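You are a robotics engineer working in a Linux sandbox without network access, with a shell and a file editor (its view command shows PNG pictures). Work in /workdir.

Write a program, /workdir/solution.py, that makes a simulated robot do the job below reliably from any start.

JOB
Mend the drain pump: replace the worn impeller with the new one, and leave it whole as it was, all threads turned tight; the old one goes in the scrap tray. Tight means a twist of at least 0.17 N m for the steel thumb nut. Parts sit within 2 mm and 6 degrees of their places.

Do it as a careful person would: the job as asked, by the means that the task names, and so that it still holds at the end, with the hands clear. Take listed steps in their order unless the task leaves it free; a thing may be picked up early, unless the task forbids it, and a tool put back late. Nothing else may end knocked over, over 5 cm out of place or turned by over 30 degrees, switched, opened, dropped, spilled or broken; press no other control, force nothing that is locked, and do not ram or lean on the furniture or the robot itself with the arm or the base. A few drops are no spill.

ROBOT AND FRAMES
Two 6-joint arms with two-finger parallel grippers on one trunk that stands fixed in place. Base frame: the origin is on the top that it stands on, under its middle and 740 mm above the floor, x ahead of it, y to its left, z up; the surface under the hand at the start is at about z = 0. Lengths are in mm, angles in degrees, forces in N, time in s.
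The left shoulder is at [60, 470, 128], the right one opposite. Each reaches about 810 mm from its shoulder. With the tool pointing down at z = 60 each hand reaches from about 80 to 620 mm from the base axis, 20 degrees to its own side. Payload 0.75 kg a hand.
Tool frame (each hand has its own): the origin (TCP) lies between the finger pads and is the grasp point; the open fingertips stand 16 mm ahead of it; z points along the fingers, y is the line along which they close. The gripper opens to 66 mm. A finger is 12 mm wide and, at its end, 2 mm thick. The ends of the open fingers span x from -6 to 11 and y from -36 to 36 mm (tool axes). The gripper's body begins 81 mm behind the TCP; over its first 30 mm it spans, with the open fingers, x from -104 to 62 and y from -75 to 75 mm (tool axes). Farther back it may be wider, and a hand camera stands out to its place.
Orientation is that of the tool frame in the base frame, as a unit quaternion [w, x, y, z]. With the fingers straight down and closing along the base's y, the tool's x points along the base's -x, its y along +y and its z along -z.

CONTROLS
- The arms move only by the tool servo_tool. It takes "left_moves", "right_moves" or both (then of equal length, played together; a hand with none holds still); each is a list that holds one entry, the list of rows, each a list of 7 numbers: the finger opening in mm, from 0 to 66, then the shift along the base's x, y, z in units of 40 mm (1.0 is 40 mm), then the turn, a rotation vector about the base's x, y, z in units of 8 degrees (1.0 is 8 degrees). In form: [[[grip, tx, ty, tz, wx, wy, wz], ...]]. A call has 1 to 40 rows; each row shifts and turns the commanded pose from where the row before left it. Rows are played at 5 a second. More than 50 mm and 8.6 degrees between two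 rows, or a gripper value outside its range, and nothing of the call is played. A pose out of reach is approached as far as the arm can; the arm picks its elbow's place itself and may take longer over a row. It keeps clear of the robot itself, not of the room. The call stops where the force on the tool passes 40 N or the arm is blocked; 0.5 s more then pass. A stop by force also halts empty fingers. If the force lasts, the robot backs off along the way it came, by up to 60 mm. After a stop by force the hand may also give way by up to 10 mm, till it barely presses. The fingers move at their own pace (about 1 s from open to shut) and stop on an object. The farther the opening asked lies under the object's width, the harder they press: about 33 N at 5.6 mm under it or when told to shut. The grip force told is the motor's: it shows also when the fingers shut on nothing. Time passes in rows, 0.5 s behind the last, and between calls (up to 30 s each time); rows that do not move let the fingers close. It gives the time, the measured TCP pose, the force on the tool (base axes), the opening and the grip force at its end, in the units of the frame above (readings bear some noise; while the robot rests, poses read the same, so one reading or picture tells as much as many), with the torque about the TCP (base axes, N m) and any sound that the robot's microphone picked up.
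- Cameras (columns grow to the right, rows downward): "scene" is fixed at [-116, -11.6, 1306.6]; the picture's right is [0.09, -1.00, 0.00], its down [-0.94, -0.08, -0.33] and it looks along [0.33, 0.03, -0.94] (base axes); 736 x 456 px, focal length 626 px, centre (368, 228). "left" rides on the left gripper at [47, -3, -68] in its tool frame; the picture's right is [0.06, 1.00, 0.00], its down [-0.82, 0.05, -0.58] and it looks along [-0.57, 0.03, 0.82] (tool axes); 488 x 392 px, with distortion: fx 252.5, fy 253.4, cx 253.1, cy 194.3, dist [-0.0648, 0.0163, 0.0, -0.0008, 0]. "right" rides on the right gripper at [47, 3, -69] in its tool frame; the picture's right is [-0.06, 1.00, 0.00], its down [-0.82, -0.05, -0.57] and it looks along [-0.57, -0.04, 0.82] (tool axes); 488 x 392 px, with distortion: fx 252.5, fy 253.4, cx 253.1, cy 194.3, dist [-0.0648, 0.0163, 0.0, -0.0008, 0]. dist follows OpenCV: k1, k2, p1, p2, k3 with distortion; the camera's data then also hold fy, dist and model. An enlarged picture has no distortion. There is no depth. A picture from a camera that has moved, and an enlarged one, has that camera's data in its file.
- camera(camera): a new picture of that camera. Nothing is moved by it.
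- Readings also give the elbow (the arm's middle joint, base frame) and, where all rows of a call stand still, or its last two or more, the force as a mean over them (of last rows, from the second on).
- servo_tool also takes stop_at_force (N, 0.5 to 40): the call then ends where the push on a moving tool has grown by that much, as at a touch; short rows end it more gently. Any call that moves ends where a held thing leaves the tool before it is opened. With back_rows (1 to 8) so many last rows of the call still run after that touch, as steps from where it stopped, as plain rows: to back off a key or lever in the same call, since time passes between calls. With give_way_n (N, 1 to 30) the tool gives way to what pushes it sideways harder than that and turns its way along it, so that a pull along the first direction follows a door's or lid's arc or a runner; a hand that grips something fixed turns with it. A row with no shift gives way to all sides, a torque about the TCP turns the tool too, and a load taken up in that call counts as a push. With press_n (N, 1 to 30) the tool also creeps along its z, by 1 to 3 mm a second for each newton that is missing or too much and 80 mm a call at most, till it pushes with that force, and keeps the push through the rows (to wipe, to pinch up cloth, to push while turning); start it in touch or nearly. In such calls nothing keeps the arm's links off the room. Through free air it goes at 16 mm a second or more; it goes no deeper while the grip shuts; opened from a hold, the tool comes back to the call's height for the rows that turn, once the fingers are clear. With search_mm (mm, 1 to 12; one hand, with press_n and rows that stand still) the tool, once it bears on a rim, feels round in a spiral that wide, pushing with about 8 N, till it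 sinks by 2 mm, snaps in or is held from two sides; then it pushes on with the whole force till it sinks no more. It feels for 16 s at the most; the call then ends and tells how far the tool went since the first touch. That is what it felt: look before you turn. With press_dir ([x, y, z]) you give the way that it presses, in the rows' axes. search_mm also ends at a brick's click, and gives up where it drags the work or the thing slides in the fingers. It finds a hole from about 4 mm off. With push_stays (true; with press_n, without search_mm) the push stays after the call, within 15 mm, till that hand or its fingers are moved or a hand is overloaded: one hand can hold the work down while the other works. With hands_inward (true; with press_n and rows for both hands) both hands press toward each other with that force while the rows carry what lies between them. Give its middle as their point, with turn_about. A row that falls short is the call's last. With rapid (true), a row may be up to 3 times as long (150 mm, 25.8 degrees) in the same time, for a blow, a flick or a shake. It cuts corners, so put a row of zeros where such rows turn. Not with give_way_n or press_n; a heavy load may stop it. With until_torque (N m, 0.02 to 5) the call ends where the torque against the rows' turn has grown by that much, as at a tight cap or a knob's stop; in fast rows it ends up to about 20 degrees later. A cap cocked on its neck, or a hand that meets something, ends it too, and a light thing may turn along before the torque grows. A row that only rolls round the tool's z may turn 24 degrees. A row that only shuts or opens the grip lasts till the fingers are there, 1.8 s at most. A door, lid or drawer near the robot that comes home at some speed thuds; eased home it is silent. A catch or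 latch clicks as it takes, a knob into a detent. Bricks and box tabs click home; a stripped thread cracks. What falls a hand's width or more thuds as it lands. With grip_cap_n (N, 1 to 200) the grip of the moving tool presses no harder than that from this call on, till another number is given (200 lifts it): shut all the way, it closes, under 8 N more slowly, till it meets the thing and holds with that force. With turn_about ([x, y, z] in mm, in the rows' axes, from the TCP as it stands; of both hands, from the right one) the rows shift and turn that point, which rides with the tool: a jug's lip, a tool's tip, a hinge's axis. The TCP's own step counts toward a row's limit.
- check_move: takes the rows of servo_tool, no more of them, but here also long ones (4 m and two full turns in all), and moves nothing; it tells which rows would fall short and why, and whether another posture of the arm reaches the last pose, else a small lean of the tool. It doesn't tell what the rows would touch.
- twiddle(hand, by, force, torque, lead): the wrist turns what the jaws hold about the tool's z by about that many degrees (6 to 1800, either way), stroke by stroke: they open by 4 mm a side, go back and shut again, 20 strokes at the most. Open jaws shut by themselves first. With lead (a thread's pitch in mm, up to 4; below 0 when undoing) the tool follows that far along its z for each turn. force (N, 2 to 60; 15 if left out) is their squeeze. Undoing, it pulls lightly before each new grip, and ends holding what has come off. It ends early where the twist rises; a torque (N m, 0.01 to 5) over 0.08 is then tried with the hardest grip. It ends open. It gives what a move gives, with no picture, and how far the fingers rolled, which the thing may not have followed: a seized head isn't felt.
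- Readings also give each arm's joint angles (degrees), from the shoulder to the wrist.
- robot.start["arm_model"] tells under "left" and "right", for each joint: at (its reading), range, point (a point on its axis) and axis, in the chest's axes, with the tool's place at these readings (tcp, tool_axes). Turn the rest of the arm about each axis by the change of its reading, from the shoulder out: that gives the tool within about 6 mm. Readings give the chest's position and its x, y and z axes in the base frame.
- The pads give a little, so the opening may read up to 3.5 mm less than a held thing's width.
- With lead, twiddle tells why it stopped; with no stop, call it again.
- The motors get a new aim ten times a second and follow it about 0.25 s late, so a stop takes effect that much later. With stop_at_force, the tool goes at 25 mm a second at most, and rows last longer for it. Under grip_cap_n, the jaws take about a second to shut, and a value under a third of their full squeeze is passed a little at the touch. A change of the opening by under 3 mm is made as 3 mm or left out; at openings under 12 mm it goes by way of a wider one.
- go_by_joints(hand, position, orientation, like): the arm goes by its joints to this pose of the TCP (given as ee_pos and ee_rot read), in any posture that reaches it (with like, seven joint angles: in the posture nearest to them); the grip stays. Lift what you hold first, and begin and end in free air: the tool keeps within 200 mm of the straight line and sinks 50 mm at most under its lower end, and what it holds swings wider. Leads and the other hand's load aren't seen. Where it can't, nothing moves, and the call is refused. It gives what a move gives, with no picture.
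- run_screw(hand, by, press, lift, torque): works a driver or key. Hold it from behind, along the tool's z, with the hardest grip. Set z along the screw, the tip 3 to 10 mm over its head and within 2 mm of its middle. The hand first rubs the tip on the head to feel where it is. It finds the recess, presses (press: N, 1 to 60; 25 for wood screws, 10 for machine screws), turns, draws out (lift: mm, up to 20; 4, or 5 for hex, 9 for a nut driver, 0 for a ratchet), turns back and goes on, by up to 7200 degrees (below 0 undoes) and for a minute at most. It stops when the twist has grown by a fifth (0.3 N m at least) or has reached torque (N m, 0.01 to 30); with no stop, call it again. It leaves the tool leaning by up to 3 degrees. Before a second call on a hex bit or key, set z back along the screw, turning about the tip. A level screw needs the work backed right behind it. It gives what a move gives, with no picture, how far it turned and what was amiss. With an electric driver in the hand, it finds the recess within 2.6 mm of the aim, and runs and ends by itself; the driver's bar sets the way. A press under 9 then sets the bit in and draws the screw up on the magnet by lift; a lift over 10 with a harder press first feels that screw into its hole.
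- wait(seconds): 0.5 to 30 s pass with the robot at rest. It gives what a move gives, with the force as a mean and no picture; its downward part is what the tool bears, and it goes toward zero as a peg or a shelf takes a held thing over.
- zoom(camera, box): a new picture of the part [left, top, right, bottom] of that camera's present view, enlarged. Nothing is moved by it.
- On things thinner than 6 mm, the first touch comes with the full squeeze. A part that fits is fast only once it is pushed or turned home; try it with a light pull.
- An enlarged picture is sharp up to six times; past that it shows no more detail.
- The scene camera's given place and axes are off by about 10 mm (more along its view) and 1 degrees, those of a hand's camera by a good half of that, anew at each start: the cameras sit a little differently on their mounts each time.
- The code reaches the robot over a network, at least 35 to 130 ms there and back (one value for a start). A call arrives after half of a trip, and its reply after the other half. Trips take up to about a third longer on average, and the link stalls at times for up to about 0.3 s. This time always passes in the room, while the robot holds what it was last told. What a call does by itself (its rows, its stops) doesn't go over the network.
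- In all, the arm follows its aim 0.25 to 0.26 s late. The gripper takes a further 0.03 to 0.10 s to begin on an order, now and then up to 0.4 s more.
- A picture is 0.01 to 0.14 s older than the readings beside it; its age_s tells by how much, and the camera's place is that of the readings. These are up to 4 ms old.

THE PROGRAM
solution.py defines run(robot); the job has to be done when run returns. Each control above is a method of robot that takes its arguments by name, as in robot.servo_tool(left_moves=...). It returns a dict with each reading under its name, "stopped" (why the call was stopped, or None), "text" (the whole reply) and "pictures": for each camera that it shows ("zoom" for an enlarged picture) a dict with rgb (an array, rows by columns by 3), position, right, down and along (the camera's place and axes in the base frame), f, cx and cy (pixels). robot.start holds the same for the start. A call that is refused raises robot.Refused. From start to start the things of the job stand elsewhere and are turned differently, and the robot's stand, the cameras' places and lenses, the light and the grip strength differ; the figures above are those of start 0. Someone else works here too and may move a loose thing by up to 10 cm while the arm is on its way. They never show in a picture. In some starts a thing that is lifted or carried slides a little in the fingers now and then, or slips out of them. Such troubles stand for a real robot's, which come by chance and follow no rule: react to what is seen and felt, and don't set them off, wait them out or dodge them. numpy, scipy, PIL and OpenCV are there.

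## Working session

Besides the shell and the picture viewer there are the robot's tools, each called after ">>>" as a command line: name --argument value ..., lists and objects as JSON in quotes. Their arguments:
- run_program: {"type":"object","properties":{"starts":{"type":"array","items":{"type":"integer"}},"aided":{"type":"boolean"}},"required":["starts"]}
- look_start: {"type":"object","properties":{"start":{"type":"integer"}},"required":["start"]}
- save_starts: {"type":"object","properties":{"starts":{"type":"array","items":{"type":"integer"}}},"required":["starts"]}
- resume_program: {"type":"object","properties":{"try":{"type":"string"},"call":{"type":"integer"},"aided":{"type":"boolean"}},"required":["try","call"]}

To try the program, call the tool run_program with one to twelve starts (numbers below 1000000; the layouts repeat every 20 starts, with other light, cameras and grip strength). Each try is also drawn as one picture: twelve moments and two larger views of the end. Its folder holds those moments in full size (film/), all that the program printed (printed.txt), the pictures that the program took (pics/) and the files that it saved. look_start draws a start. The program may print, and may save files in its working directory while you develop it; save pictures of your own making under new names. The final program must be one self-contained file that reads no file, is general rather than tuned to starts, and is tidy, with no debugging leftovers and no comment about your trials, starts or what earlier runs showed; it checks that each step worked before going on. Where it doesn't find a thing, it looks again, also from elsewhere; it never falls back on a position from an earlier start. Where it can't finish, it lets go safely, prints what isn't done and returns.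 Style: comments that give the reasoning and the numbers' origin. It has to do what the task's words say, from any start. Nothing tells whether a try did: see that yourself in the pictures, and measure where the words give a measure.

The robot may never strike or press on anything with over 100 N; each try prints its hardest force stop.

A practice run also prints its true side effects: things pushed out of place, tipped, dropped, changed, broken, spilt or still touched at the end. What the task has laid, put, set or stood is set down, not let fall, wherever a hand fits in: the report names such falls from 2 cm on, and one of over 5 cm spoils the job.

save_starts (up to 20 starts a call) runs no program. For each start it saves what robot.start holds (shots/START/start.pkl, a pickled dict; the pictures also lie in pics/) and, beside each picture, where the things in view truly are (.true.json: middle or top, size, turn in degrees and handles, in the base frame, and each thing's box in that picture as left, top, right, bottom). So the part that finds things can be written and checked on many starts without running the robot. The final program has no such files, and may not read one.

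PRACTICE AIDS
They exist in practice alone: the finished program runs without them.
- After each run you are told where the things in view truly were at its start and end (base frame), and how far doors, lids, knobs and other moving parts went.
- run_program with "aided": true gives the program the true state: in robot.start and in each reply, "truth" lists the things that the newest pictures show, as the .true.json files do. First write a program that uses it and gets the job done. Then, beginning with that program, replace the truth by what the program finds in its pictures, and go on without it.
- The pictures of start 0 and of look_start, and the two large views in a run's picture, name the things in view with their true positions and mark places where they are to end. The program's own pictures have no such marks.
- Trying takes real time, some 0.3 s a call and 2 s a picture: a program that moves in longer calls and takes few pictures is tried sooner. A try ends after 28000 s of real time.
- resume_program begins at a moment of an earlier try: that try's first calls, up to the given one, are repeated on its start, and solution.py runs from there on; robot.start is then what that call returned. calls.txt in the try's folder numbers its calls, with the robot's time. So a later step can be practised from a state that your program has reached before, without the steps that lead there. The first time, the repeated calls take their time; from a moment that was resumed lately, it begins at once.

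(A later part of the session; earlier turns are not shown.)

```bash
cd /workdir; cat -n src/e_job.py
```

```text
     1	# ---------------------------------------------------------------- the parts, and seeing them
     2	
     3	PITCH, THREAD = 1, 6  # a nut comes free 6 mm above its seat, after six turns
     4	TIGHT = 0.28  # the 0.17 N m that are asked, and a margin for a reading that is good to 0.05
     5	FOUND = 0.58  # a right fit finds 0.6 to 0.95 of a model's edges, a wrong one about 0.4
     6	BARRED = 50  # so many faults rule out a way to take a part
     7	# Colours, as ranges of green / red and blue / red that allow for the cameras' casts.
     8	GREY, BROWN, TEAL = ((0.9, 1.25), (0.77, 1.35)), ((0.65, 0.97), (0.35, 0.77)), ((1.7, 4), (1.4, 4))
     9	STEEL = ((0.7, 1.7), (0.7, 1.7))  # it mirrors the mat and the trays
    10	
    11	
    12	@dataclass(eq=False)
    13	class Part:
    14	    name: str
    15	    solids: list
    16	    colour: tuple
    17	    radius: float
    18	    seat: np.ndarray  # where its foot sits in the pump's frame
    19	    play: float  # how loosely it sits there
    20	    entry: float  # how far above its seat it first meets the pump
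    21	    grips: tuple  # at which heights and across how many mm it can be held, the usual one first
    22	    lying: tuple  # the tilts at which it can come to rest after a fall, from its outline and its centre of mass
    23	    squeeze: float = 33
    24	    wiggle: float = 7  # by how many degrees it is turned to and fro as it goes in
    25	    push: float = 5  # and with how many N at the most
    26	    rest: float = 0  # how far above its seat it stands when it is put on
    27	    ears: float = 0  # how far they stand out beyond the radius
    28	    fitted: bool = True  # on or in its seat
    29	    pose: np.ndarray = None  # where it is while it is neither fitted nor held
    30	    hand: Hand = None  # the hand that takes it off and fits it
    31	    misses: int = 0  # how often the fingers have missed it
    32	
    33	    def __post_init__(self):
    34	        self.offset = np.zeros(3)  # from its seat, while it is fitted
    35	        self.pinch, self.width = self.grips[0]
    36	        self.points = skeleton(self.solids, 4)
    37	        self.height = self.points[:, 2].max()
    38	
    39	    @property
    40	    def rise(self):
    41	        return self.offset[2]
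    42	
    43	    @property
    44	    def seated(self):
    45	        """Home, or for a nut at least on its thread and not on top of its stud."""
    46	        return self.fitted and self.rise <= 1.6 * self.rest
    47	
    48	    def middle(self, T):
    49	        return apply(T, self.height / 2 * UP)
    50	
    51	    def lowest(self, T):
    52	        return apply(T, self.points)[:, 2].min()
    53	
    54	    def resting(self, R, point):
    55	        """Its pose when it is turned by R and rests on the level of this point, with its middle over it."""
    56	        T = pose(R, point - self.middle(pose(R)))
    57	        return shift(z=point[2] - self.lowest(T)) @ T
    58	
    59	    def box(self, T, margin=0):
    60	        corners = apply(T, around(np.zeros(3), self.radius + self.ears, 0, self.height))
    61	        return np.vstack([around(corner, margin, 0, 0) for corner in corners])
    62	
    63	    def surroundings(self, point, radius):
    64	        """A box that holds the part wherever it lies within radius of this point."""
    65	        return around(point, radius + self.radius + self.ears, 0, 2 * self.radius)
    66	
    67	    def footing(self, T):
    68	        """The middles of circles of the part's radius that cover it at T."""
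    69	        return apply(T, [(x, 0, self.height / 2) for x in (-self.ears, 0, self.ears)])
    70	
    71	    def shows_its_colour(self, view, T, others):
    72	        inside = apply(T, np.vstack([solid.middle + 0.7 * (skeleton([solid], 4) - solid.middle) for solid in self.solids]))
    73	        pixels = view.project(inside[unhidden(view, inside, others)])
    74	        col, row = pixels[view.shows(pixels)].astype(int).T
    75	        rgb = view.rgb[row, col] + 3.0
    76	        return len(rgb) > 5 and all(lo < np.median(rgb[:, k] / rgb[:, 0]) < hi for k, (lo, hi) in enumerate(self.colour, 1))
    77	
    78	    def fits(self, view, poses, radius, others, slack):
    79	        """The best fits of the part in a picture, from these poses and all within radius of them."""
    80	        if self.ears:  # first its round body, then their direction
    81	            poses, radius = [T @ pose(rot_z(yaw)) for T in search(view, self.solids[:3], poses, radius, step=2)
    82	                             for yaw in range(-90, 90, 3)], 2
    83	        fits = (fit(view, self.solids, T, (12, 8, 5, 3, 2), others, slack, self.height / 2 * UP)
    84	                for T in search(view, self.solids, poses, radius, step=max(1.5, radius / 35)))
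    85	        return [(T, score) for T, score in fits if self.shows_its_colour(view, T, others)]
    86	
    87	
    88	class Bench:
    89	    """What is known of the things on the table, and the looking that keeps it true."""
    90	
    91	    def __init__(self, robot):
    92	        state = dict(robot.start)
    93	        self.left, self.right = self.hands = [Hand(robot, name, state) for name in ("left", "right")]
    94	        self.nuts = [Part("thumb nut", NUT, STEEL, radius=12, seat=np.array([x, 0, 95.3]), play=0.4, entry=16.1,
    95	                          grips=((11, 23),), lying=(50, 90, 180), rest=THREAD) for x in (-STUD, STUD)]
    96	        self.cover = Part("cover", COVER, GREY, radius=31, seat=89.2 * UP, play=0.6, entry=22.2, ears=41,
    97	                          grips=((35, 29), (3, 61)), lying=(109, 127, 143, 180), wiggle=1.2)
    98	        self.strainer = Part("strainer", STRAINER, TEAL, radius=30, seat=82.1 * UP, play=0.6, entry=4.1,
    99	                             grips=((19, 39), (5.6, 59)), lying=(120, 180), squeeze=14)  # thin plastic
   100	        self.worn, self.new = (Part(name, IMPELLER, colour, radius=24, seat=68.2 * UP, play=0.1, entry=15.5,
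   101	                                    grips=((20.5, 15), (1.7, 46)), lying=(127, 180), wiggle=40, push=11)
   102	                               for name, colour in (("worn impeller", BROWN), ("new impeller", GREY)))
   103	        self.new.fitted = False
   104	        self.parts = [*self.nuts, self.cover, self.strainer, self.worn, self.new]
   105	        self.pump = self.table = self.tray = None
   106	
   107	    def home(self, part, above=0):
   108	        return self.pump @ shift(*(part.seat + above * UP))
   109	
   110	    def place(self, part):
   111	        hand = self.holder(part)
   112	        return hand.pose @ hand.held if hand else self.home(part) @ shift(*part.offset) if part.fitted else part.pose
   113	
   114	    def pump_solids(self, without=None):
   115	        return MOTOR + [solid.moved(part.seat + part.offset) for part in self.parts
   116	                        if part.fitted and part is not without for solid in part.solids]
   117	
   118	    def lying_about(self, without=None):
   119	        return [part for part in self.parts if part is not without and not part.fitted and part.pose is not None]
   120	
   121	    def bodies(self, without):
   122	        return [(self.pump_solids(without), self.pump), *((part.solids, part.pose) for part in self.lying_about(without))]
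   123	
   124	    def other(self, hand):
   125	        return self.right if hand is self.left else self.left
   126	
   127	    def hand_for(self, point):
   128	        return min(self.hands, key=lambda hand: hand.distance(point))
   129	
   130	    def holder(self, part):
   131	        return next((hand for hand in self.hands if hand.part is part), None)
   132	
   133	    def carried(self, hand):
   134	        return [(hand.part.solids, self.place(hand.part))] if hand.part else []
   135	
   136	    def obstacles(self, part):
   137	        """Points on the edges of the pump, the scrap tray and the other parts."""
   138	        bodies = [*self.bodies(part), ([OUTLET], self.pump), ([SCRAP_TRAY], self.tray)]
   139	        return np.vstack([apply(T, skeleton(solids, 10)) for solids, T in bodies])
   140	
   141	    def faults(self, hand, T, width, obstacles):
   142	        """A count of what speaks against the hand being at T, opened for this width. Coming near the light
   143	        things counts little; a strained arm counts more, and most of all coming near the table, the wall or
   144	        the robot's pole, which stands on the base's axis."""
   145	        body = apply(T, BODY)
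   146	        low = body[:, 2] < 10 + 3 * self.table.floor(body)  # the parts tray's rim is 16 mm high
   147	        return (((within_hand(apply(inv(T), obstacles), min(66, width + 17)) / 4) ** 2).sum() + self.table.near_leaflet(body, 25).sum()
   148	                + BARRED * (not hand.at_ease(T))
   149	                + 2 * BARRED * (low | (body[:, 0] > self.table.wall - 15) | (norm(body[:, :2], axis=1) < 75)).sum())
   150	
   151	    def go(self, hand, target, **options):
   152	        """Brings one hand to a pose, with the other out of its way. The fingers, or what they hold, pass 25 mm
   153	        over the pump and whatever has fallen on it."""
   154	        top = max([137 if self.cover.fitted else 112] + [apply(part.pose, part.points)[:, 2].max() for part in self.lying_about()])
   155	        hanging = max(apply(T, PINCH)[2] - hand.part.lowest(T @ hand.held) for T in (hand.pose, target)) if hand.part else 5
   156	        self.other(hand).park()
   157	        hand.travel(target, top + 25 + hanging, **options)
   158	
   159	    # -------- from high up
   160	
   161	    def find_pump(self, hand, inward):
   162	        """Looks for the pump round its last place and at whatever is as yellow as its coils. Returns the
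   163	        picture and the pose, or None. The leaflet's drawings of it fit by up to 0.55, so more is asked."""
   164	        def guesses():
   165	            if self.pump is not None:
   166	                yield self.pump[:3, 3] + 30 * UP, 110, [self.pump @ pose(rot_z(yaw)) for yaw in range(-30, 31, 6)], 0.62
   167	            whole = hand.look()
   168	            for pixel, _ in blobs(colour_masks(whole.rgb)["yellow"], 5)[:4]:
   169	                coils, eye = whole.on_plane(pixel, COILS[2]), whole.pose[:3, 3]
   170	                if min(norm(coils - other.shoulder) for other in self.hands) < 680:
   171	                    # Until it is calibrated, the camera's aim is up to 7 degrees off, and so the distance by 12 %.
   172	                    yield coils, 15, [pose(rot_z(yaw), eye + k * (coils - eye)) @ shift(*-COILS)
   173	                                      for k in (0.88, 1, 1.12) for yaw in range(0, 360, 6)], 0.7
   174	        self.other(hand).park()
   175	        hand.overlook(inward if self.pump is None else inward - 55 - hand.side * hand.azimuth(self.pump[:3, 3]))
   176	        solids = self.pump_solids()
   177	        for middle, radius, poses, enough in guesses():
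   178	            view = hand.look(around(middle, radius / 2 + 85, 30, 70), 4)
   179	            T, score = best(fit(view, solids, T, (14, 10, 8, 6, 4, 3, 2), (), (40, 8), 60 * UP)
   180	                            for T in search(view, solids, poses, radius, step=3, count=5))
   181	            if T is not None: note("found", score, middle, T[:3, 3], bearing(T[:3, 0]), tilt(T), view=view, items=[(solids, T)])  # DBG
   182	            if score >= enough:
   183	                return view, T
   184	        return None
   185	
   186	    def calibrate(self, hand, view, T):
   187	        """Learns the hand's errors from this and four closer sightings of the pump. Returns the pump's pose,
   188	        or None if they disagree."""
   189	        solids, sightings = self.pump_solids(), [(view.read, inv(view.pose) @ T)]
   190	        pump, misfit = hand.calibrate(sightings, T)
   191	        further = max(0, 0.7 * (hand.distance(pump[:3, 3]) - 540))  # a leaning hand keeps off
   192	        for distance, roll in ((140, 0), (100, -70), (100, 70), (90, 0)):
   193	            hand.travel(hand.watching(apply(pump, 100 * UP), distance + further, roll), 0)
   194	            view = hand.look(apply(pump, PUMP_BOX), 25)
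   195	            turned = [pump @ pose(rot_z(yaw)) for yaw in (-8, -4, 0, 4, 8)]
   196	            T, score = best(fit(view, solids, T, (12, 8, 6, 4, 3, 2), (), (20, 8), 90 * UP)
   197	                            for T in [pump] + search(view, solids, turned, 40, step=2, count=2))
   198	            note("cal", score, apply(T, 100 * UP) - apply(pump, 100 * UP), rotvec(T[:3, :3] @ pump[:3, :3].T), view=view, items=[(solids, T)])  # DBG
   199	            if score < FOUND:
   200	                return None
   201	            sightings.append((view.read, inv(view.pose) @ T))
   202	            pump, misfit = hand.calibrate(sightings, pump)
   203	        note("calibrated", misfit, hand.offsets, (hand.mount - hand.given_mount)[:3, 3], pump[:3, 3], bearing(pump[:3, 0]))  # DBG
   204	        return pump if misfit < 1.5 else None
   205	
   206	    def calibrate_hands(self):
   207	        for hand in self.hands:
   208	            for inward in (15, 35, 55):  # another background helps where the fingers show badly
   209	                hand.overlook(inward)
   210	                if hand.see_fingers():
   211	                    break
   212	            else:
   213	                raise Trouble(f"the {hand.name} camera does not show its fingers")
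   214	            hand.park()
   215	        pumps = {}
   216	        for inward in (55, 55, 35, 75):  # the coils may face away from the first hand
   217	            for hand in self.hands:
   218	                found = hand not in pumps and self.find_pump(hand, inward)
   219	                pump = self.calibrate(hand, *found) if found else None
   220	                if pump is not None:
   221	                    self.pump = pumps[hand] = pump
   222	        if len(pumps) < 2:
   223	            raise Trouble("the pump is not to be seen")
   224	
   225	        # One hand's sightings can't tell the error of its first joint, but the two hands have to agree.
   226	        def turned(angles):
   227	            return [turn_at(rot_z(a), hand.shoulder) @ pumps[hand] for a, hand in zip(angles, pumps)]
   228	
   229	        def misses(angles):
   230	            apart = inv(turned(angles)[0]) @ turned(angles)[1]
   231	            return np.r_[angles / 0.7, apart[:2, 3] / 2, bearing(apart[:3, 0]) / 0.7]
   232	        angles = least_squares(misses, np.zeros(2)).x
   233	        note("tie", angles, misses(angles))  # DBG
   234	        if norm(misses(angles)) < 6:  # else the pump was moved between the two
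   235	            self.pump = turned(angles)[1]
   236	            for hand, angle in zip(pumps, angles):
   237	                hand.offsets[0] += angle
   238	
   239	    def find_pump_again(self, part):
   240	        """Finds the pump after a mishap with this part, which may or may not be on it."""
   241	        for hand, _ in itertools.product(sorted(self.hands, key=lambda hand: hand.distance(self.pump[:3, 3])), range(2)):
   242	            found = self.find_pump(hand, 55)
   243	            if found:
   244	                self.pump = upright(found[1])
   245	                self.pump[2, 3] = 0
   246	                return
   247	            part.fitted = not part.fitted and self.seat_free(part)
   248	        raise Trouble("the pump is not to be seen")
   249	
   250	    def survey(self):
   251	        """Maps the table anew, finds the scrap tray and gives each part to a hand that reaches its seat upright.
   252	        The scrap tray is on the right and the parts tray on the left, so an impeller may have to change hands."""
   253	        views, pump = [], (self.pump_solids(), self.pump)
   254	        for hand in sorted(self.hands, key=lambda hand: hand.station == 15):
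   255	            self.other(hand).park()
   256	            for inward in (65, 15):
   257	                hand.overlook(inward)
   258	                views.append(hand.look())
   259	        self.table = Table(views, pump)
   260	        self.tray = best(find_tray(view, (320, -250), 250, [pump]) for view in views)[0]
   261	        for part in self.parts:
   262	            seat = self.home(part)[:3, 3]
   263	            wish = {self.worn: self.right, self.new: self.left}.get(part, self.hand_for(self.pump[:3, 3]))
   264	            part.hand = wish if wish.distance(seat) < 545 else self.hand_for(seat)
   265	        note("plan", self.tray[:3, 3], [p.hand.name for p in self.parts])  # DBG
   266	
   267	    # -------- from close by
   268	
   269	    def see_pump(self, hand, without=None):
   270	        """Refreshes the pump's pose as this hand sees it from where it is. A part whose height is in doubt
   271	        is left out of the fit."""
   272	        view, solids, others = hand.look(apply(self.pump, PUMP_BOX)), self.pump_solids(without), self.carried(hand)
   273	        if without:
   274	            others.append((without.solids, self.place(without)))
   275	
   276	        def refine(T):
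   277	            return fit(view, solids, T, (10, 6, 4, 3, 2), others, (8, 8, 2, 0.5, 0.5, 5), 90 * UP)
   278	        T, score = refine(self.pump)
   279	        if score < 0.75:
   280	            turned = [self.pump @ pose(rot_z(yaw)) for yaw in range(-12, 13, 3)]
   281	            T, score = best([(T, score), *map(refine, search(view, solids, turned, 30, others))])
   282	        note("pump", score, apply(T, 100 * UP) - apply(self.pump, 100 * UP), rotvec(T[:3, :3] @ self.pump[:3, :3].T), view=view, items=[(solids, T), *others])  # DBG
   283	        if score < FOUND:
   284	            raise Trouble("the pump is not where it was")
   285	        self.pump = T
   286	        return view
   287	
   288	    def see_fitted(self, hand, part):
   289	        """Measures how a part stands on the pump; False if it isn't there. One picture tells little of
   290	        distance, so the part is taken to be on its axis, and one that is then found home (no point of its
   291	        rim over 2.3 mm high, of which 0.7 are the picture's error) to be at its seat's height."""
   292	        view, others = self.see_pump(hand, part), [(self.pump_solids(part), self.pump)]
   293	
   294	        def refine(z, sideways, upward):
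   295	            T, score = fit(view, part.solids, self.home(part, z), (4, 3, 2), others,
   296	                           (sideways, sideways, upward, 2 * part.play, 2 * part.play, 1))
   297	            return inv(self.home(part)) @ T, score
   298	        T, score = best(refine(z, part.play, 3) for z in np.arange(0, part.entry + 2, 2.5))
   299	        note("fitted", part.name, score, T[:3, 3], tilt(T), view=view, items=[(part.solids, self.home(part) @ T), *others])  # DBG
   300	        # The pump's own rims can stand in for two thirds of a part's edges, but not of the impeller's.
   301	        if score < (0.55 if part.solids is IMPELLER else 0.72) or not part.shows_its_colour(view, self.home(part) @ T, others):
   302	            return False
   303	        if part.rest or T[2, 3] + part.radius * np.sin(np.radians(tilt(T))) > 2.3:
   304	            part.offset = max(0, T[2, 3]) * UP
   305	        else:
   306	            part.offset = refine(0, 2 * part.play, 0.05)[0][:3, 3] * [1, 1, 0]
   307	        return True
   308	
   309	    def see_held(self, hand):
   310	        """Refreshes the held part's pose in the fingers, where it may have slid or tipped."""
   311	        part = hand.part
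   312	        view = hand.look(part.box(self.place(part), 5))
   313	        view.pose = hand.mount  # so the fit is in the tool's frame, where the pads centre the part in y
   314	        pinch = apply(inv(hand.held), PINCH)
   315	
   316	        def refine(x=0, z=0, tip=0):
   317	            return fit(view, part.solids, shift(x, 0, z) @ turn_at(rot([0, tip, 0]), PINCH) @ hand.held,
   318	                       (24, 14, 8, 5, 3, 2), slack=(4, 1, 4, 1.5, 5, 5), pivot=pinch)
   319	        held, score = refine()
   320	        if score < 0.68:
   321	            held, score = best(itertools.starmap(refine, itertools.product((-4, 0, 4), (0, 5), (-15, 0, 15))))
   322	        note("held", score, apply(held, pinch), swing(-UP, held[:3, 2]), view=view, items=[(part.solids, held)])  # DBG
   323	        if score >= FOUND:
   324	            hand.held = held
   325	
   326	    def see(self, hand, part, radius):
   327	        """Refreshes the pose of a part that should be within radius of where it was."""
   328	        if part.fitted:
   329	            return self.see_pump(hand)
   330	        view, standing = hand.look(part.box(part.pose, radius)), tilt(part.pose) < 1
   331	        slack = (5, 5, 2, 1, 1, 5) if standing else (5, 5)
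   332	        T, score = best(part.fits(view, [part.pose], radius, [(self.pump_solids(), self.pump)], slack))
   333	        note("loose", part.name, score, *([] if T is None else [T[:3, 3], T[:3, 3] - part.pose[:3, 3], tilt(T)]), view=view, items=[(part.solids, part.pose if T is None else T)])  # DBG
   334	        if score < FOUND:
   335	            raise Trouble(f"the {part.name} is not where it was")
   336	        part.pose = upright(T) if standing else T
   337	
   338	    # -------- parts that have got away
   339	
   340	    def seat_free(self, part):
   341	        return not any(other.fitted and (other.seat == part.seat).all() for other in self.parts if other is not part)
   342	
   343	    def on_pump(self, part):
   344	        """Looks whether a part is in or squarely over its seat."""
   345	        part.fitted = self.seat_free(part)
   346	        if part.fitted:
   347	            self.go(part.hand, part.hand.watching(apply(self.home(part), part.pinch * UP), 75))
   348	            part.fitted = self.see_fitted(part.hand, part)
   349	        return part.fitted
   350	
   351	    def seek(self, views, part, point, radius):
   352	        """Looks in these pictures for a part that lies any way up, within radius of a point and about on its level.
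   353	
   354	        A round part seen from one end fits part of its model seen from the other, so the pose that accounts for
   355	        the most edges wins, not the one that misses the fewest.
   356	        """
   357	        others, unsure, found = self.bodies(part), 3 if point[2] < 10 else 12, []
   358	        places = [other.middle(self.place(other)) for other in self.parts if other is not part and self.place(other) is not None]
   359	
   360	        def length(view, T):  # of the edges that should show; their points are 4 pixels apart
   361	            return 4 * len(match(view, part.solids, T, others)[0]) * norm(part.middle(T) - view.pose[:3, 3]) / view.f
   362	        for view in views:
   363	            claim(view, others)
   364	        for view, tip in itertools.product(views, (0, 25, *part.lying)):  # at 25 degrees it leans on something
   365	            poses = [part.resting(rot_z(yaw) @ rot([tip, 0, 0]), point) for yaw in range(0, 360, 20 if tip % 180 else 360)]
   366	            for T, score in part.fits(view, poses, radius, others, (8, 8, unsure, 8, 8, 10)):
   367	                if score >= FOUND and length(view, T) > 4 * part.radius:
   368	                    evidence = length(view, T) * (score - 0.5)
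   369	                    for second in (second for second in views if second is not view):
   370	                        T, score = fit(second, part.solids, T, (14, 8, 5, 3, 2), others, (2, 2), part.height / 2 * UP)
   371	                        evidence += length(second, T) * (score - 0.5)
   372	                    if part.lowest(T) > -5 and all(norm(part.middle(T) - place) > 15 for place in places):
   373	                        found.append((T, evidence))
   374	        T, evidence = best(found)
   375	        for view in views: note("seek", part.name, point, *([] if T is None else [part.middle(T), part.lowest(T), tilt(T), round(evidence), sorted({(round(tilt(T) / 5) * 5, int(round(e, -1))) for T, e in found}, key=lambda x: -x[1])[:5]]), view=view, items=[(part.solids, T) for T in [T] if T is not None])  # DBG
   376	        if evidence < 2.5 * part.radius * (len(views) - 1) or T is None:  # a true pose gets over 5 times the radius
   377	            return False
   378	        part.pose = turn_at(rot(swing(T[:3, 2], UP)), part.middle(T)) @ T if tilt(T) < 6 else T
   379	        return True
   380	
   381	    def inspect(self, part, radius):
   382	        """Seeks a part from close above the place where it is thought to be. It is seen from two sides, for one
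   383	        picture of a circle leaves two ways in which it may be tipped."""
   384	        middle, views, obstacles = part.middle(part.pose), [], self.obstacles(part)
   385	        hand, point = self.hand_for(middle), np.r_[middle[:2], max(0, part.lowest(part.pose))]
   386	        for side in (1, -1):
   387	            poses = [hand.watching(middle, distance, side * roll) for distance in (100, 130, 170, 220) for roll in (70, 100, 40, 15)]
   388	            faults = [self.faults(hand, T, 66, obstacles) for T in poses]
   389	            if min(faults) >= BARRED:
   390	                continue
   391	            self.go(hand, poses[np.argmin(faults)])
   392	            views.append(hand.look(part.surroundings(point, radius)))
   393	        return self.seek(views, part, point, radius)
   394	
   395	    def find_loose(self, part, near):
   396	        """Looks for a part from above this point, from above the pump and then over the whole table. Each odd
   397	        patch in a picture is enlarged, and so are the point and the pump, on which a part could hardly be
   398	        told apart. What seems to be the part has to be borne out from close by."""
   399	        near, pump = near * [1, 1, 0], self.pump[:3, 3] * [1, 1, 0]
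   400	        hands = sorted(self.hands, key=lambda hand: hand.distance(near))
   401	        stations = [(hands[0], hands[0].watching(near, 230), [(near, 55)]),
   402	                    (self.hand_for(pump), self.hand_for(pump).watching(pump + 50 * UP, 190),
   403	                     [(pump + level * UP, 85) for level in (88, 112, 0, 48, 132)]),
   404	                    *((hand, hand.overlooking(inward, lean), []) for hand in hands
   405	                      for inward, lean in ((65, 15), (15, 15), (10, -10), (60, -10)))]
   406	        for hand, station, places in stations:
   407	            part.pose = None
   408	            self.go(hand, station)
   409	            things = [point for point in odd_things(hand.look(), self.bodies(part))
   410	                      if self.hand_for(point).distance(point) < 740 and not self.table.near_leaflet(point, 4)]
   411	            things = sorted(things, key=lambda point: norm(point - near))[:6]
   412	            for point, radius in [(point + self.table.floor(point) * UP, 30) for point in things] + places:
   413	                if self.seek([hand.look(part.surroundings(point, radius))], part, point, radius):
   414	                    if self.inspect(part, 15):
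   415	                        return
   416	                    part.pose = None
   417	                    self.go(hand, station)
   418	        part.pose = shift(*near)
   419	        raise Trouble(f"the {part.name} is not to be found")
   420	
```

```bash
cd /workdir; cat -n src/f_work.py | sed -n 1,240p
```

```text
     1	# ---------------------------------------------------------------- the work
     2	
     3	class Job(Bench):
     4	
     5	    # -------- how to take a part, and where to leave it
     6	
     7	    def bound_for(self, part):
     8	        """The hand that is to bring a loose part to its last place, and that place."""
     9	        return (self.right, self.tray) if part is self.worn else (part.hand, self.home(part, part.entry + 5))
    10	
    11	    def grasps(self, hand, part, at, to=None):
    12	        """Ways to take a loose part that is at this pose, each as the tool's slant against the part's axis, its
    13	        pose and the width between the pads. First come those that suit the pose `to`, where the wrist is to
    14	        be straight and may have to lean for the reach; then the others, the least slanted first."""
    15	        yaw, least = hand.azimuth(at[:3, 3]), 0
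    16	        if to is not None:
    17	            there = apply(to, part.pinch * UP)
    18	            least = hand.lean_needed(tool(there, hand.azimuth(there), at=PINCH))
    19	            if part.ears:
    20	                yaw += wrap(hand.azimuth(there) + bearing(at[:3, 0]) - bearing(to[:3, 0]) - yaw, 180)
    21	        if 15 < tilt(at) < 170:  # the pads are to close level
    22	            yaw = bearing(at[:3, 2])
    23	        tipped, own = rot(swing(UP, at[:3, 2])), apply(at, part.points)
    24	        slants = [least, least + 7, least + 14] + [sign * slant for slant in range(0, 181, 7) for sign in (1, -1)]
    25	        for slant, (height, width), turn in itertools.product(slants, part.grips, TURNS):
    26	            centre = apply(at, height * UP)
    27	            T = turn_at(tipped, centre) @ tool(centre, yaw + turn, slant, PINCH)
    28	            if T[2, 2] < -0.64 and (width == part.width or tilt(at) > 100):  # the tool leans by 50 degrees at the most
    29	                lift = max(0, own[:, 2].min() + 1.5 - apply(T, FINGERTIP * [1, 0, 1])[:, 2].min())
    30	                T = shift(z=lift) @ T
    31	                near = apply(inv(T), own)
    32	                if (lift < 4 and not within_hand(near[np.abs(near[:, 1]) > width / 2 + 2], 70, 1).any()
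    33	                        and hand.spare_reach(T @ shift(z=-65)) > -40):  # from where the hand comes
    34	                    yield slant - least, T, width
    35	
    36	    def grasp(self, hand, part, to=None):
    37	        """The best way to take a part: its faults, slant, tool pose and width. After a miss the next best is tried."""
    38	        if part.fitted:
    39	            here = apply(self.place(part), part.pinch * UP)
    40	            points = [here] if to is None else [here, apply(to, part.pinch * UP)]
    41	            lean = max(hand.lean_needed(tool(point, hand.azimuth(point), at=PINCH)) for point in points)
    42	            return 0, 0, tool(here, hand.azimuth(here), lean, PINCH), part.width
    43	        obstacles, options = self.obstacles(part), []
    44	        for slant, T, width in self.grasps(hand, part, part.pose, to):
    45	            options.append((self.faults(hand, T, width, obstacles), slant, T, width))
    46	            if sum(option[0] == 0 for option in options) > part.misses:
    47	                break
    48	        options = sorted((option for option in options if option[0] < BARRED), key=lambda option: option[0])
    49	        return options[min(part.misses, len(options) - 1)] if options else (BARRED, 0, None, 0)
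    50	
    51	    def standing(self, hand, point, turn=0, tip=0):
    52	        """The held part's pose on the level of this point, with the wrist turned and the part tipped so far."""
    53	        R = (tool(point, hand.azimuth(point) + turn) @ hand.held)[:3, :3]
    54	        slant = swing(UP, R[:, 2])
    55	        return hand.part.resting(rot(tip * unit(slant) - slant) @ R, point)
    56	
    57	    def spots(self, hand, taker, tip, margin):
    58	        """Poses for the held part, tipped so far, with this margin round them on the bare mat or in the parts
    59	        tray. They lie within easy reach and, unless another hand is to take the part, about 180 mm from the pump,
    60	        where the gripper's body clears it."""
    61	        part, table, obstacles = hand.part, self.table, self.obstacles(hand.part)
    62	        room = table.room - max(part.radius, part.width / 2 + 15) - margin
    63	        points = table.POINTS[::4, ::4].reshape(-1, 3)
    64	        points = points[(np.abs(hand.distance(points) - 410) < 155) & (table.at(room, points) > 0)]
    65	        if taker is hand:  # what both hands reach is kept free for parts that change hands
    66	            cost = np.abs(norm(points - self.pump[:3, 3], axis=1) - 180) + 200 * (self.other(hand).distance(points) < 620)
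    67	        else:
    68	            cost = np.maximum(hand.distance(points), taker.distance(points))
    69	
    70	        def serves(spot):
    71	            footing = part.footing(spot)
    72	            return (table.at(room, footing).min() > 0  # and a finger needs 22 mm between two parts
    73	                    and all(norm(footing[:, None] - other.footing(other.pose), axis=2).min()
    74	                            > part.radius + other.radius + 22 + margin for other in self.lying_about())
    75	                    and not self.faults(hand, spot @ inv(hand.held), hand.width, obstacles))
    76	        for point in points[np.argsort(cost)][:150]:
    77	            poses = (self.standing(hand, point + table.floor(point) * UP, turn, tip) for turn in TURNS)
    78	            yield from itertools.islice(filter(serves, poses), 1)
    79	
    80	    def free_spot(self, hand):
    81	        """A pose in which to leave the held part, so that it can be taken again and be brought on its way. A part
    82	        that is held aslant is brought as near to upright as the tool can lean, which is a good 40 degrees."""
    83	        part, slant = hand.part, norm(swing(-UP, hand.held[:3, 2]))
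    84	        obstacles = np.vstack([self.obstacles(part), *(apply(self.home(nut), nut.points) for nut in self.nuts)])
    85	        for tip in (tip for tip in range(0, 181, 10) if abs(tip - slant) < 46):
    86	            for (taker, to), margin in itertools.product((self.bound_for(part), (hand, None)), (50, 25, 8) if tip else (25, 8)):
    87	                for spot in self.spots(hand, taker, tip, margin):
    88	                    stood = part.resting(upright(spot)[:3, :3], np.r_[part.middle(spot)[:2], part.lowest(spot)])
    89	                    ways = itertools.takewhile(lambda way: 0 <= way[0] < 15, self.grasps(taker, part, stood, to))
    90	                    if any(not self.faults(taker, T, width, obstacles) for _, T, width in ways):
    91	                        note("spot", spot[:3, 3], tip, margin, slant, hand.roll(spot @ inv(hand.held)), taker.name, to is not None)  # DBG
    92	                        return spot
    93	        raise Trouble(f"there is no free place for the {part.name}")
    94	
    95	    # -------- taking and setting down
    96	
    97	    def reach_for(self, hand, part, to=None):
    98	        """Brings the open fingers round a part, with a look from 65 mm and one from 20 mm before it. Returns
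    99	        the width that they are to shut on."""
   100	        for _ in range(3):
   101	            before, (faults, slant, grasp, width) = self.place(part), self.grasp(hand, part, to)
   102	            if faults >= BARRED:
   103	                raise Trouble(f"the fingers can't get at the {part.name}")
   104	            note("grasp", hand.name, faults, slant, width, hand.roll(grasp), tilt(grasp @ pose(DOWN)))  # DBG
   105	            self.go(hand, hand.within_reach(grasp @ shift(z=-65)), grip=min(66, width + 17))
   106	            self.see(hand, part, 30)
   107	            if norm((self.place(part) - before)[:3, 3]) < 10:
   108	                break
   109	        pinch = apply(inv(before) @ grasp, PINCH)
   110	
   111	        def followed():
   112	            return shift(*(apply(self.place(part), pinch) - apply(before, pinch))) @ grasp
   113	        near = hand.within_reach(followed() @ shift(z=-20))
   114	        hand.move(near)
   115	        hand.trim(near, within=(2, 5, 2))
   116	        self.see(hand, part, 8)
   117	        hand.nudge(*hand.error(followed()), rows=3)
   118	        hand.trim(followed())
   119	        return width
   120	
   121	    def take(self, hand, part, to=None):
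   122	        """Takes a part off the pump or the table, to be brought to this pose."""
   123	        width = self.reach_for(hand, part, to)
   124	        if not -3.8 < hand.set_grip(0, grip_cap_n=part.squeeze) - width < 1.6:  # a thin rim sinks into the pads
   125	            note("missed", hand.gap, view=hand.look())  # DBG
   126	            hand.set_grip(min(66, width + 17))
   127	            part.misses += 1
   128	            raise Trouble(f"the fingers miss the {part.name}")
   129	        note("gripped", hand.gap - width)  # DBG
   130	        hand.part, hand.held, hand.width = part, inv(hand.pose) @ self.place(part), width
   131	        if part.fitted:
   132	            self.pull(hand, part.entry + 10)
   133	        else:
   134	            hand.rise(25)
   135	        part.fitted, part.pose, part.misses = False, None, 0
   136	        self.see_held(hand)
   137	
   138	    def fetch(self, part):
   139	        """Gets a part into the hand that is to bring it to its last place, held as that place asks. A part that
   140	        has fallen over, or that the hand gets at only aslant or not at all, is first stood in a better place."""
   141	        hand, to = self.bound_for(part)
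   142	        for attempt in range(6):
   143	            first = part.hand
   144	            if not part.fitted:
   145	                ways = {each: self.grasp(each, part, to if each is hand else None) for each in (hand, self.other(hand))}
   146	                faults, slant = ways[hand][:2]
   147	                if not faults and (0 <= slant < 15 or attempt > 3 and abs(slant) < 30):
   148	                    return self.take(hand, part, to)
   149	                first = min(ways, key=lambda each: (ways[each][0], max(35, abs(ways[each][1]))))
   150	            elif first is hand:
   151	                return self.take(hand, part, to)
   152	            self.take(first, part)
   153	            self.put_down(first, self.free_spot(first))
   154	        raise Trouble(f"the {part.name} can't be brought into the {hand.name} hand")
   155	
   156	    def let_go(self, hand):
   157	        hand.part = None
   158	        hand.set_grip(min(66, hand.width + 14))
   159	        hand.back_out(32)
   160	
   161	    def roll_up(self, hand):
   162	        """Rolls a tipped part over the edge that it stands on until it will fall on its foot. The mat grips that
   163	        edge under a light push, while the part turns between the loosened pads and the tool straightens."""
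   164	        part, hand.part = hand.part, None
   165	        pinch, aims = apply(inv(hand.held), PINCH), [shift(z=-5) @ hand.aim]
   166	        while tilt(part.pose) > 30:
   167	            points, turn = apply(part.pose, part.points), 6 * unit(swing(part.pose[:3, 2], UP))
   168	            before, part.pose = part.pose, turn_at(rot(turn), points[np.argmin(points[:, 2])]) @ part.pose
   169	            step = (apply(part.pose, pinch) - apply(before, pinch)) * [1.2, 1.2, 1]  # more, as the arm lags
   170	            aims.append(shift(*step) @ turn_at(rot(-0.25 * turn), apply(aims[-1], PINCH)) @ aims[-1])
   171	        hand.play(aims, 0, grip_cap_n=4)
   172	        note("rolled", hand.gap, hand.force, apply(hand.pose, PINCH) - apply(part.pose, pinch), view=hand.look())  # DBG
   173	
   174	    def put_down(self, hand, spot):
   175	        """Lowers the held part into this pose on a level surface and lets go of it."""
   176	        part, floor = hand.part, hand.part.lowest(spot)
   177	        self.go(hand, hand.within_reach(shift(z=25) @ spot @ inv(hand.held)))
   178	        self.see_held(hand)
   179	        low = shift(z=12) @ spot @ inv(hand.held)
   180	        hand.move(low)
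   181	        hand.trim(low, within=(6, 6, 2.5))
   182	        free = hand.force[2]
   183	        for _ in range(3):
   184	            above = part.lowest(self.place(part)) - floor
   185	            note("down", above, hand.force)  # DBG
   186	            if above < 1.5 or hand.force[2] - free > 4:  # the readings' height is good to 1.5 mm
   187	                break
   188	            hand.nudge(-(above + 1) * UP, rows=int(above / 5) + 1)
   189	        part.pose = part.resting(spot[:3, :3], np.r_[part.middle(self.place(part))[:2], floor])
   190	        if tilt(spot) > 45:
   191	            self.roll_up(hand)
   192	        self.let_go(hand)
   193	        if tilt(spot) < 1 and hand.pose[2, 2] < -0.85:
   194	            self.see(hand, part, 8)
   195	        elif not self.inspect(part, 35):
   196	            raise Trouble(f"the {part.name} is not where it was left")
   197	
   198	    # -------- fitting
   199	
   200	    def goal(self, hand, above):
   201	        """The tool's pose that holds its part upright this far above its seat, with the wrist's roll kept."""
   202	        part = hand.part
   203	        home, now = self.home(part, above), self.place(part)
   204	        yaw = bearing(now[:3, 0]) - bearing(home[:3, 0]) + hand.azimuth(home[:3, 3]) - hand.azimuth(now[:3, 3])
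   205	        return home @ pose(rot_z(180 * round(yaw / 180) if part.ears else yaw)) @ inv(hand.held)
   206	
   207	    def off_axis(self, hand):
   208	        """The held part's height over its seat, and the shift and turn that would bring it onto its axis."""
   209	        above = (inv(self.home(hand.part)) @ self.place(hand.part))[2, 3]
   210	        return (above, *hand.error(self.goal(hand, above), hand.held[:3, 3]))
   211	
   212	    def line_up(self, hand):
   213	        """Steers the part to within 0.7 mm of its axis while it comes down to 3 mm above the entry. Joints
   214	        that keep moving the same way don't stick, and the chamfers take up 1.3 mm."""
   215	        for _ in range(12):
   216	            above, offset, turn = self.off_axis(hand)
   217	            clearance = above - hand.part.entry
   218	            if clearance < 6 and norm(offset[:2]) < 0.7 and norm(turn) < 1:
   219	                break
   220	            hand.nudge(0.6 * offset - np.clip(0.6 * (clearance - 3), -3, 7) * UP, 0.6 * turn * (norm(turn) > 0.6),
   221	                       hand.held[:3, 3])
   222	        note("lined", _, above, offset, turn, hand.force)  # DBG
   223	
   224	    def ease_in(self, hand):
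   225	        """Wiggles the part down as far as it can go without being screwed; False if it won't.
   226	
   227	        The arm gives about 0.7 N for each mm that the command lies beyond it, so the push is bounded both by
   228	        the force that is read and by that lead. A part that seems to pass its seat is sliding in the pads.
   229	        """
   230	        part, rest, free = hand.part, hand.part.rest, hand.force[2]
   231	        above, offset, _ = self.off_axis(hand)
   232	        lead = stalls = 0
   233	        while above > rest - 1.5 and stalls < (5 if above > rest + 2 else 1 if part.push < 10 else 2):
   234	            entered, force = above < part.entry - 2.5, hand.force
   235	            down = min(7, max(above - rest, 0) + 4, 6 + 2 * part.push - lead) * (force[2] - free < part.push)
   236	            # Beyond the 6 N that friction can account for, a sideways force is given way to.
   237	            aside = 0.6 * offset * (not entered) + 0.4 * unit(force * [1, 1, 0]) * max(0, norm(force[:2]) - 6)
   238	            hand.wiggle(aside - down * UP, part.wiggle, 0 if entered or stalls < 2 else 1 + stalls)
   239	            before, (above, offset, _) = above, self.off_axis(hand)
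   240	            lead += down - (before - above)
```

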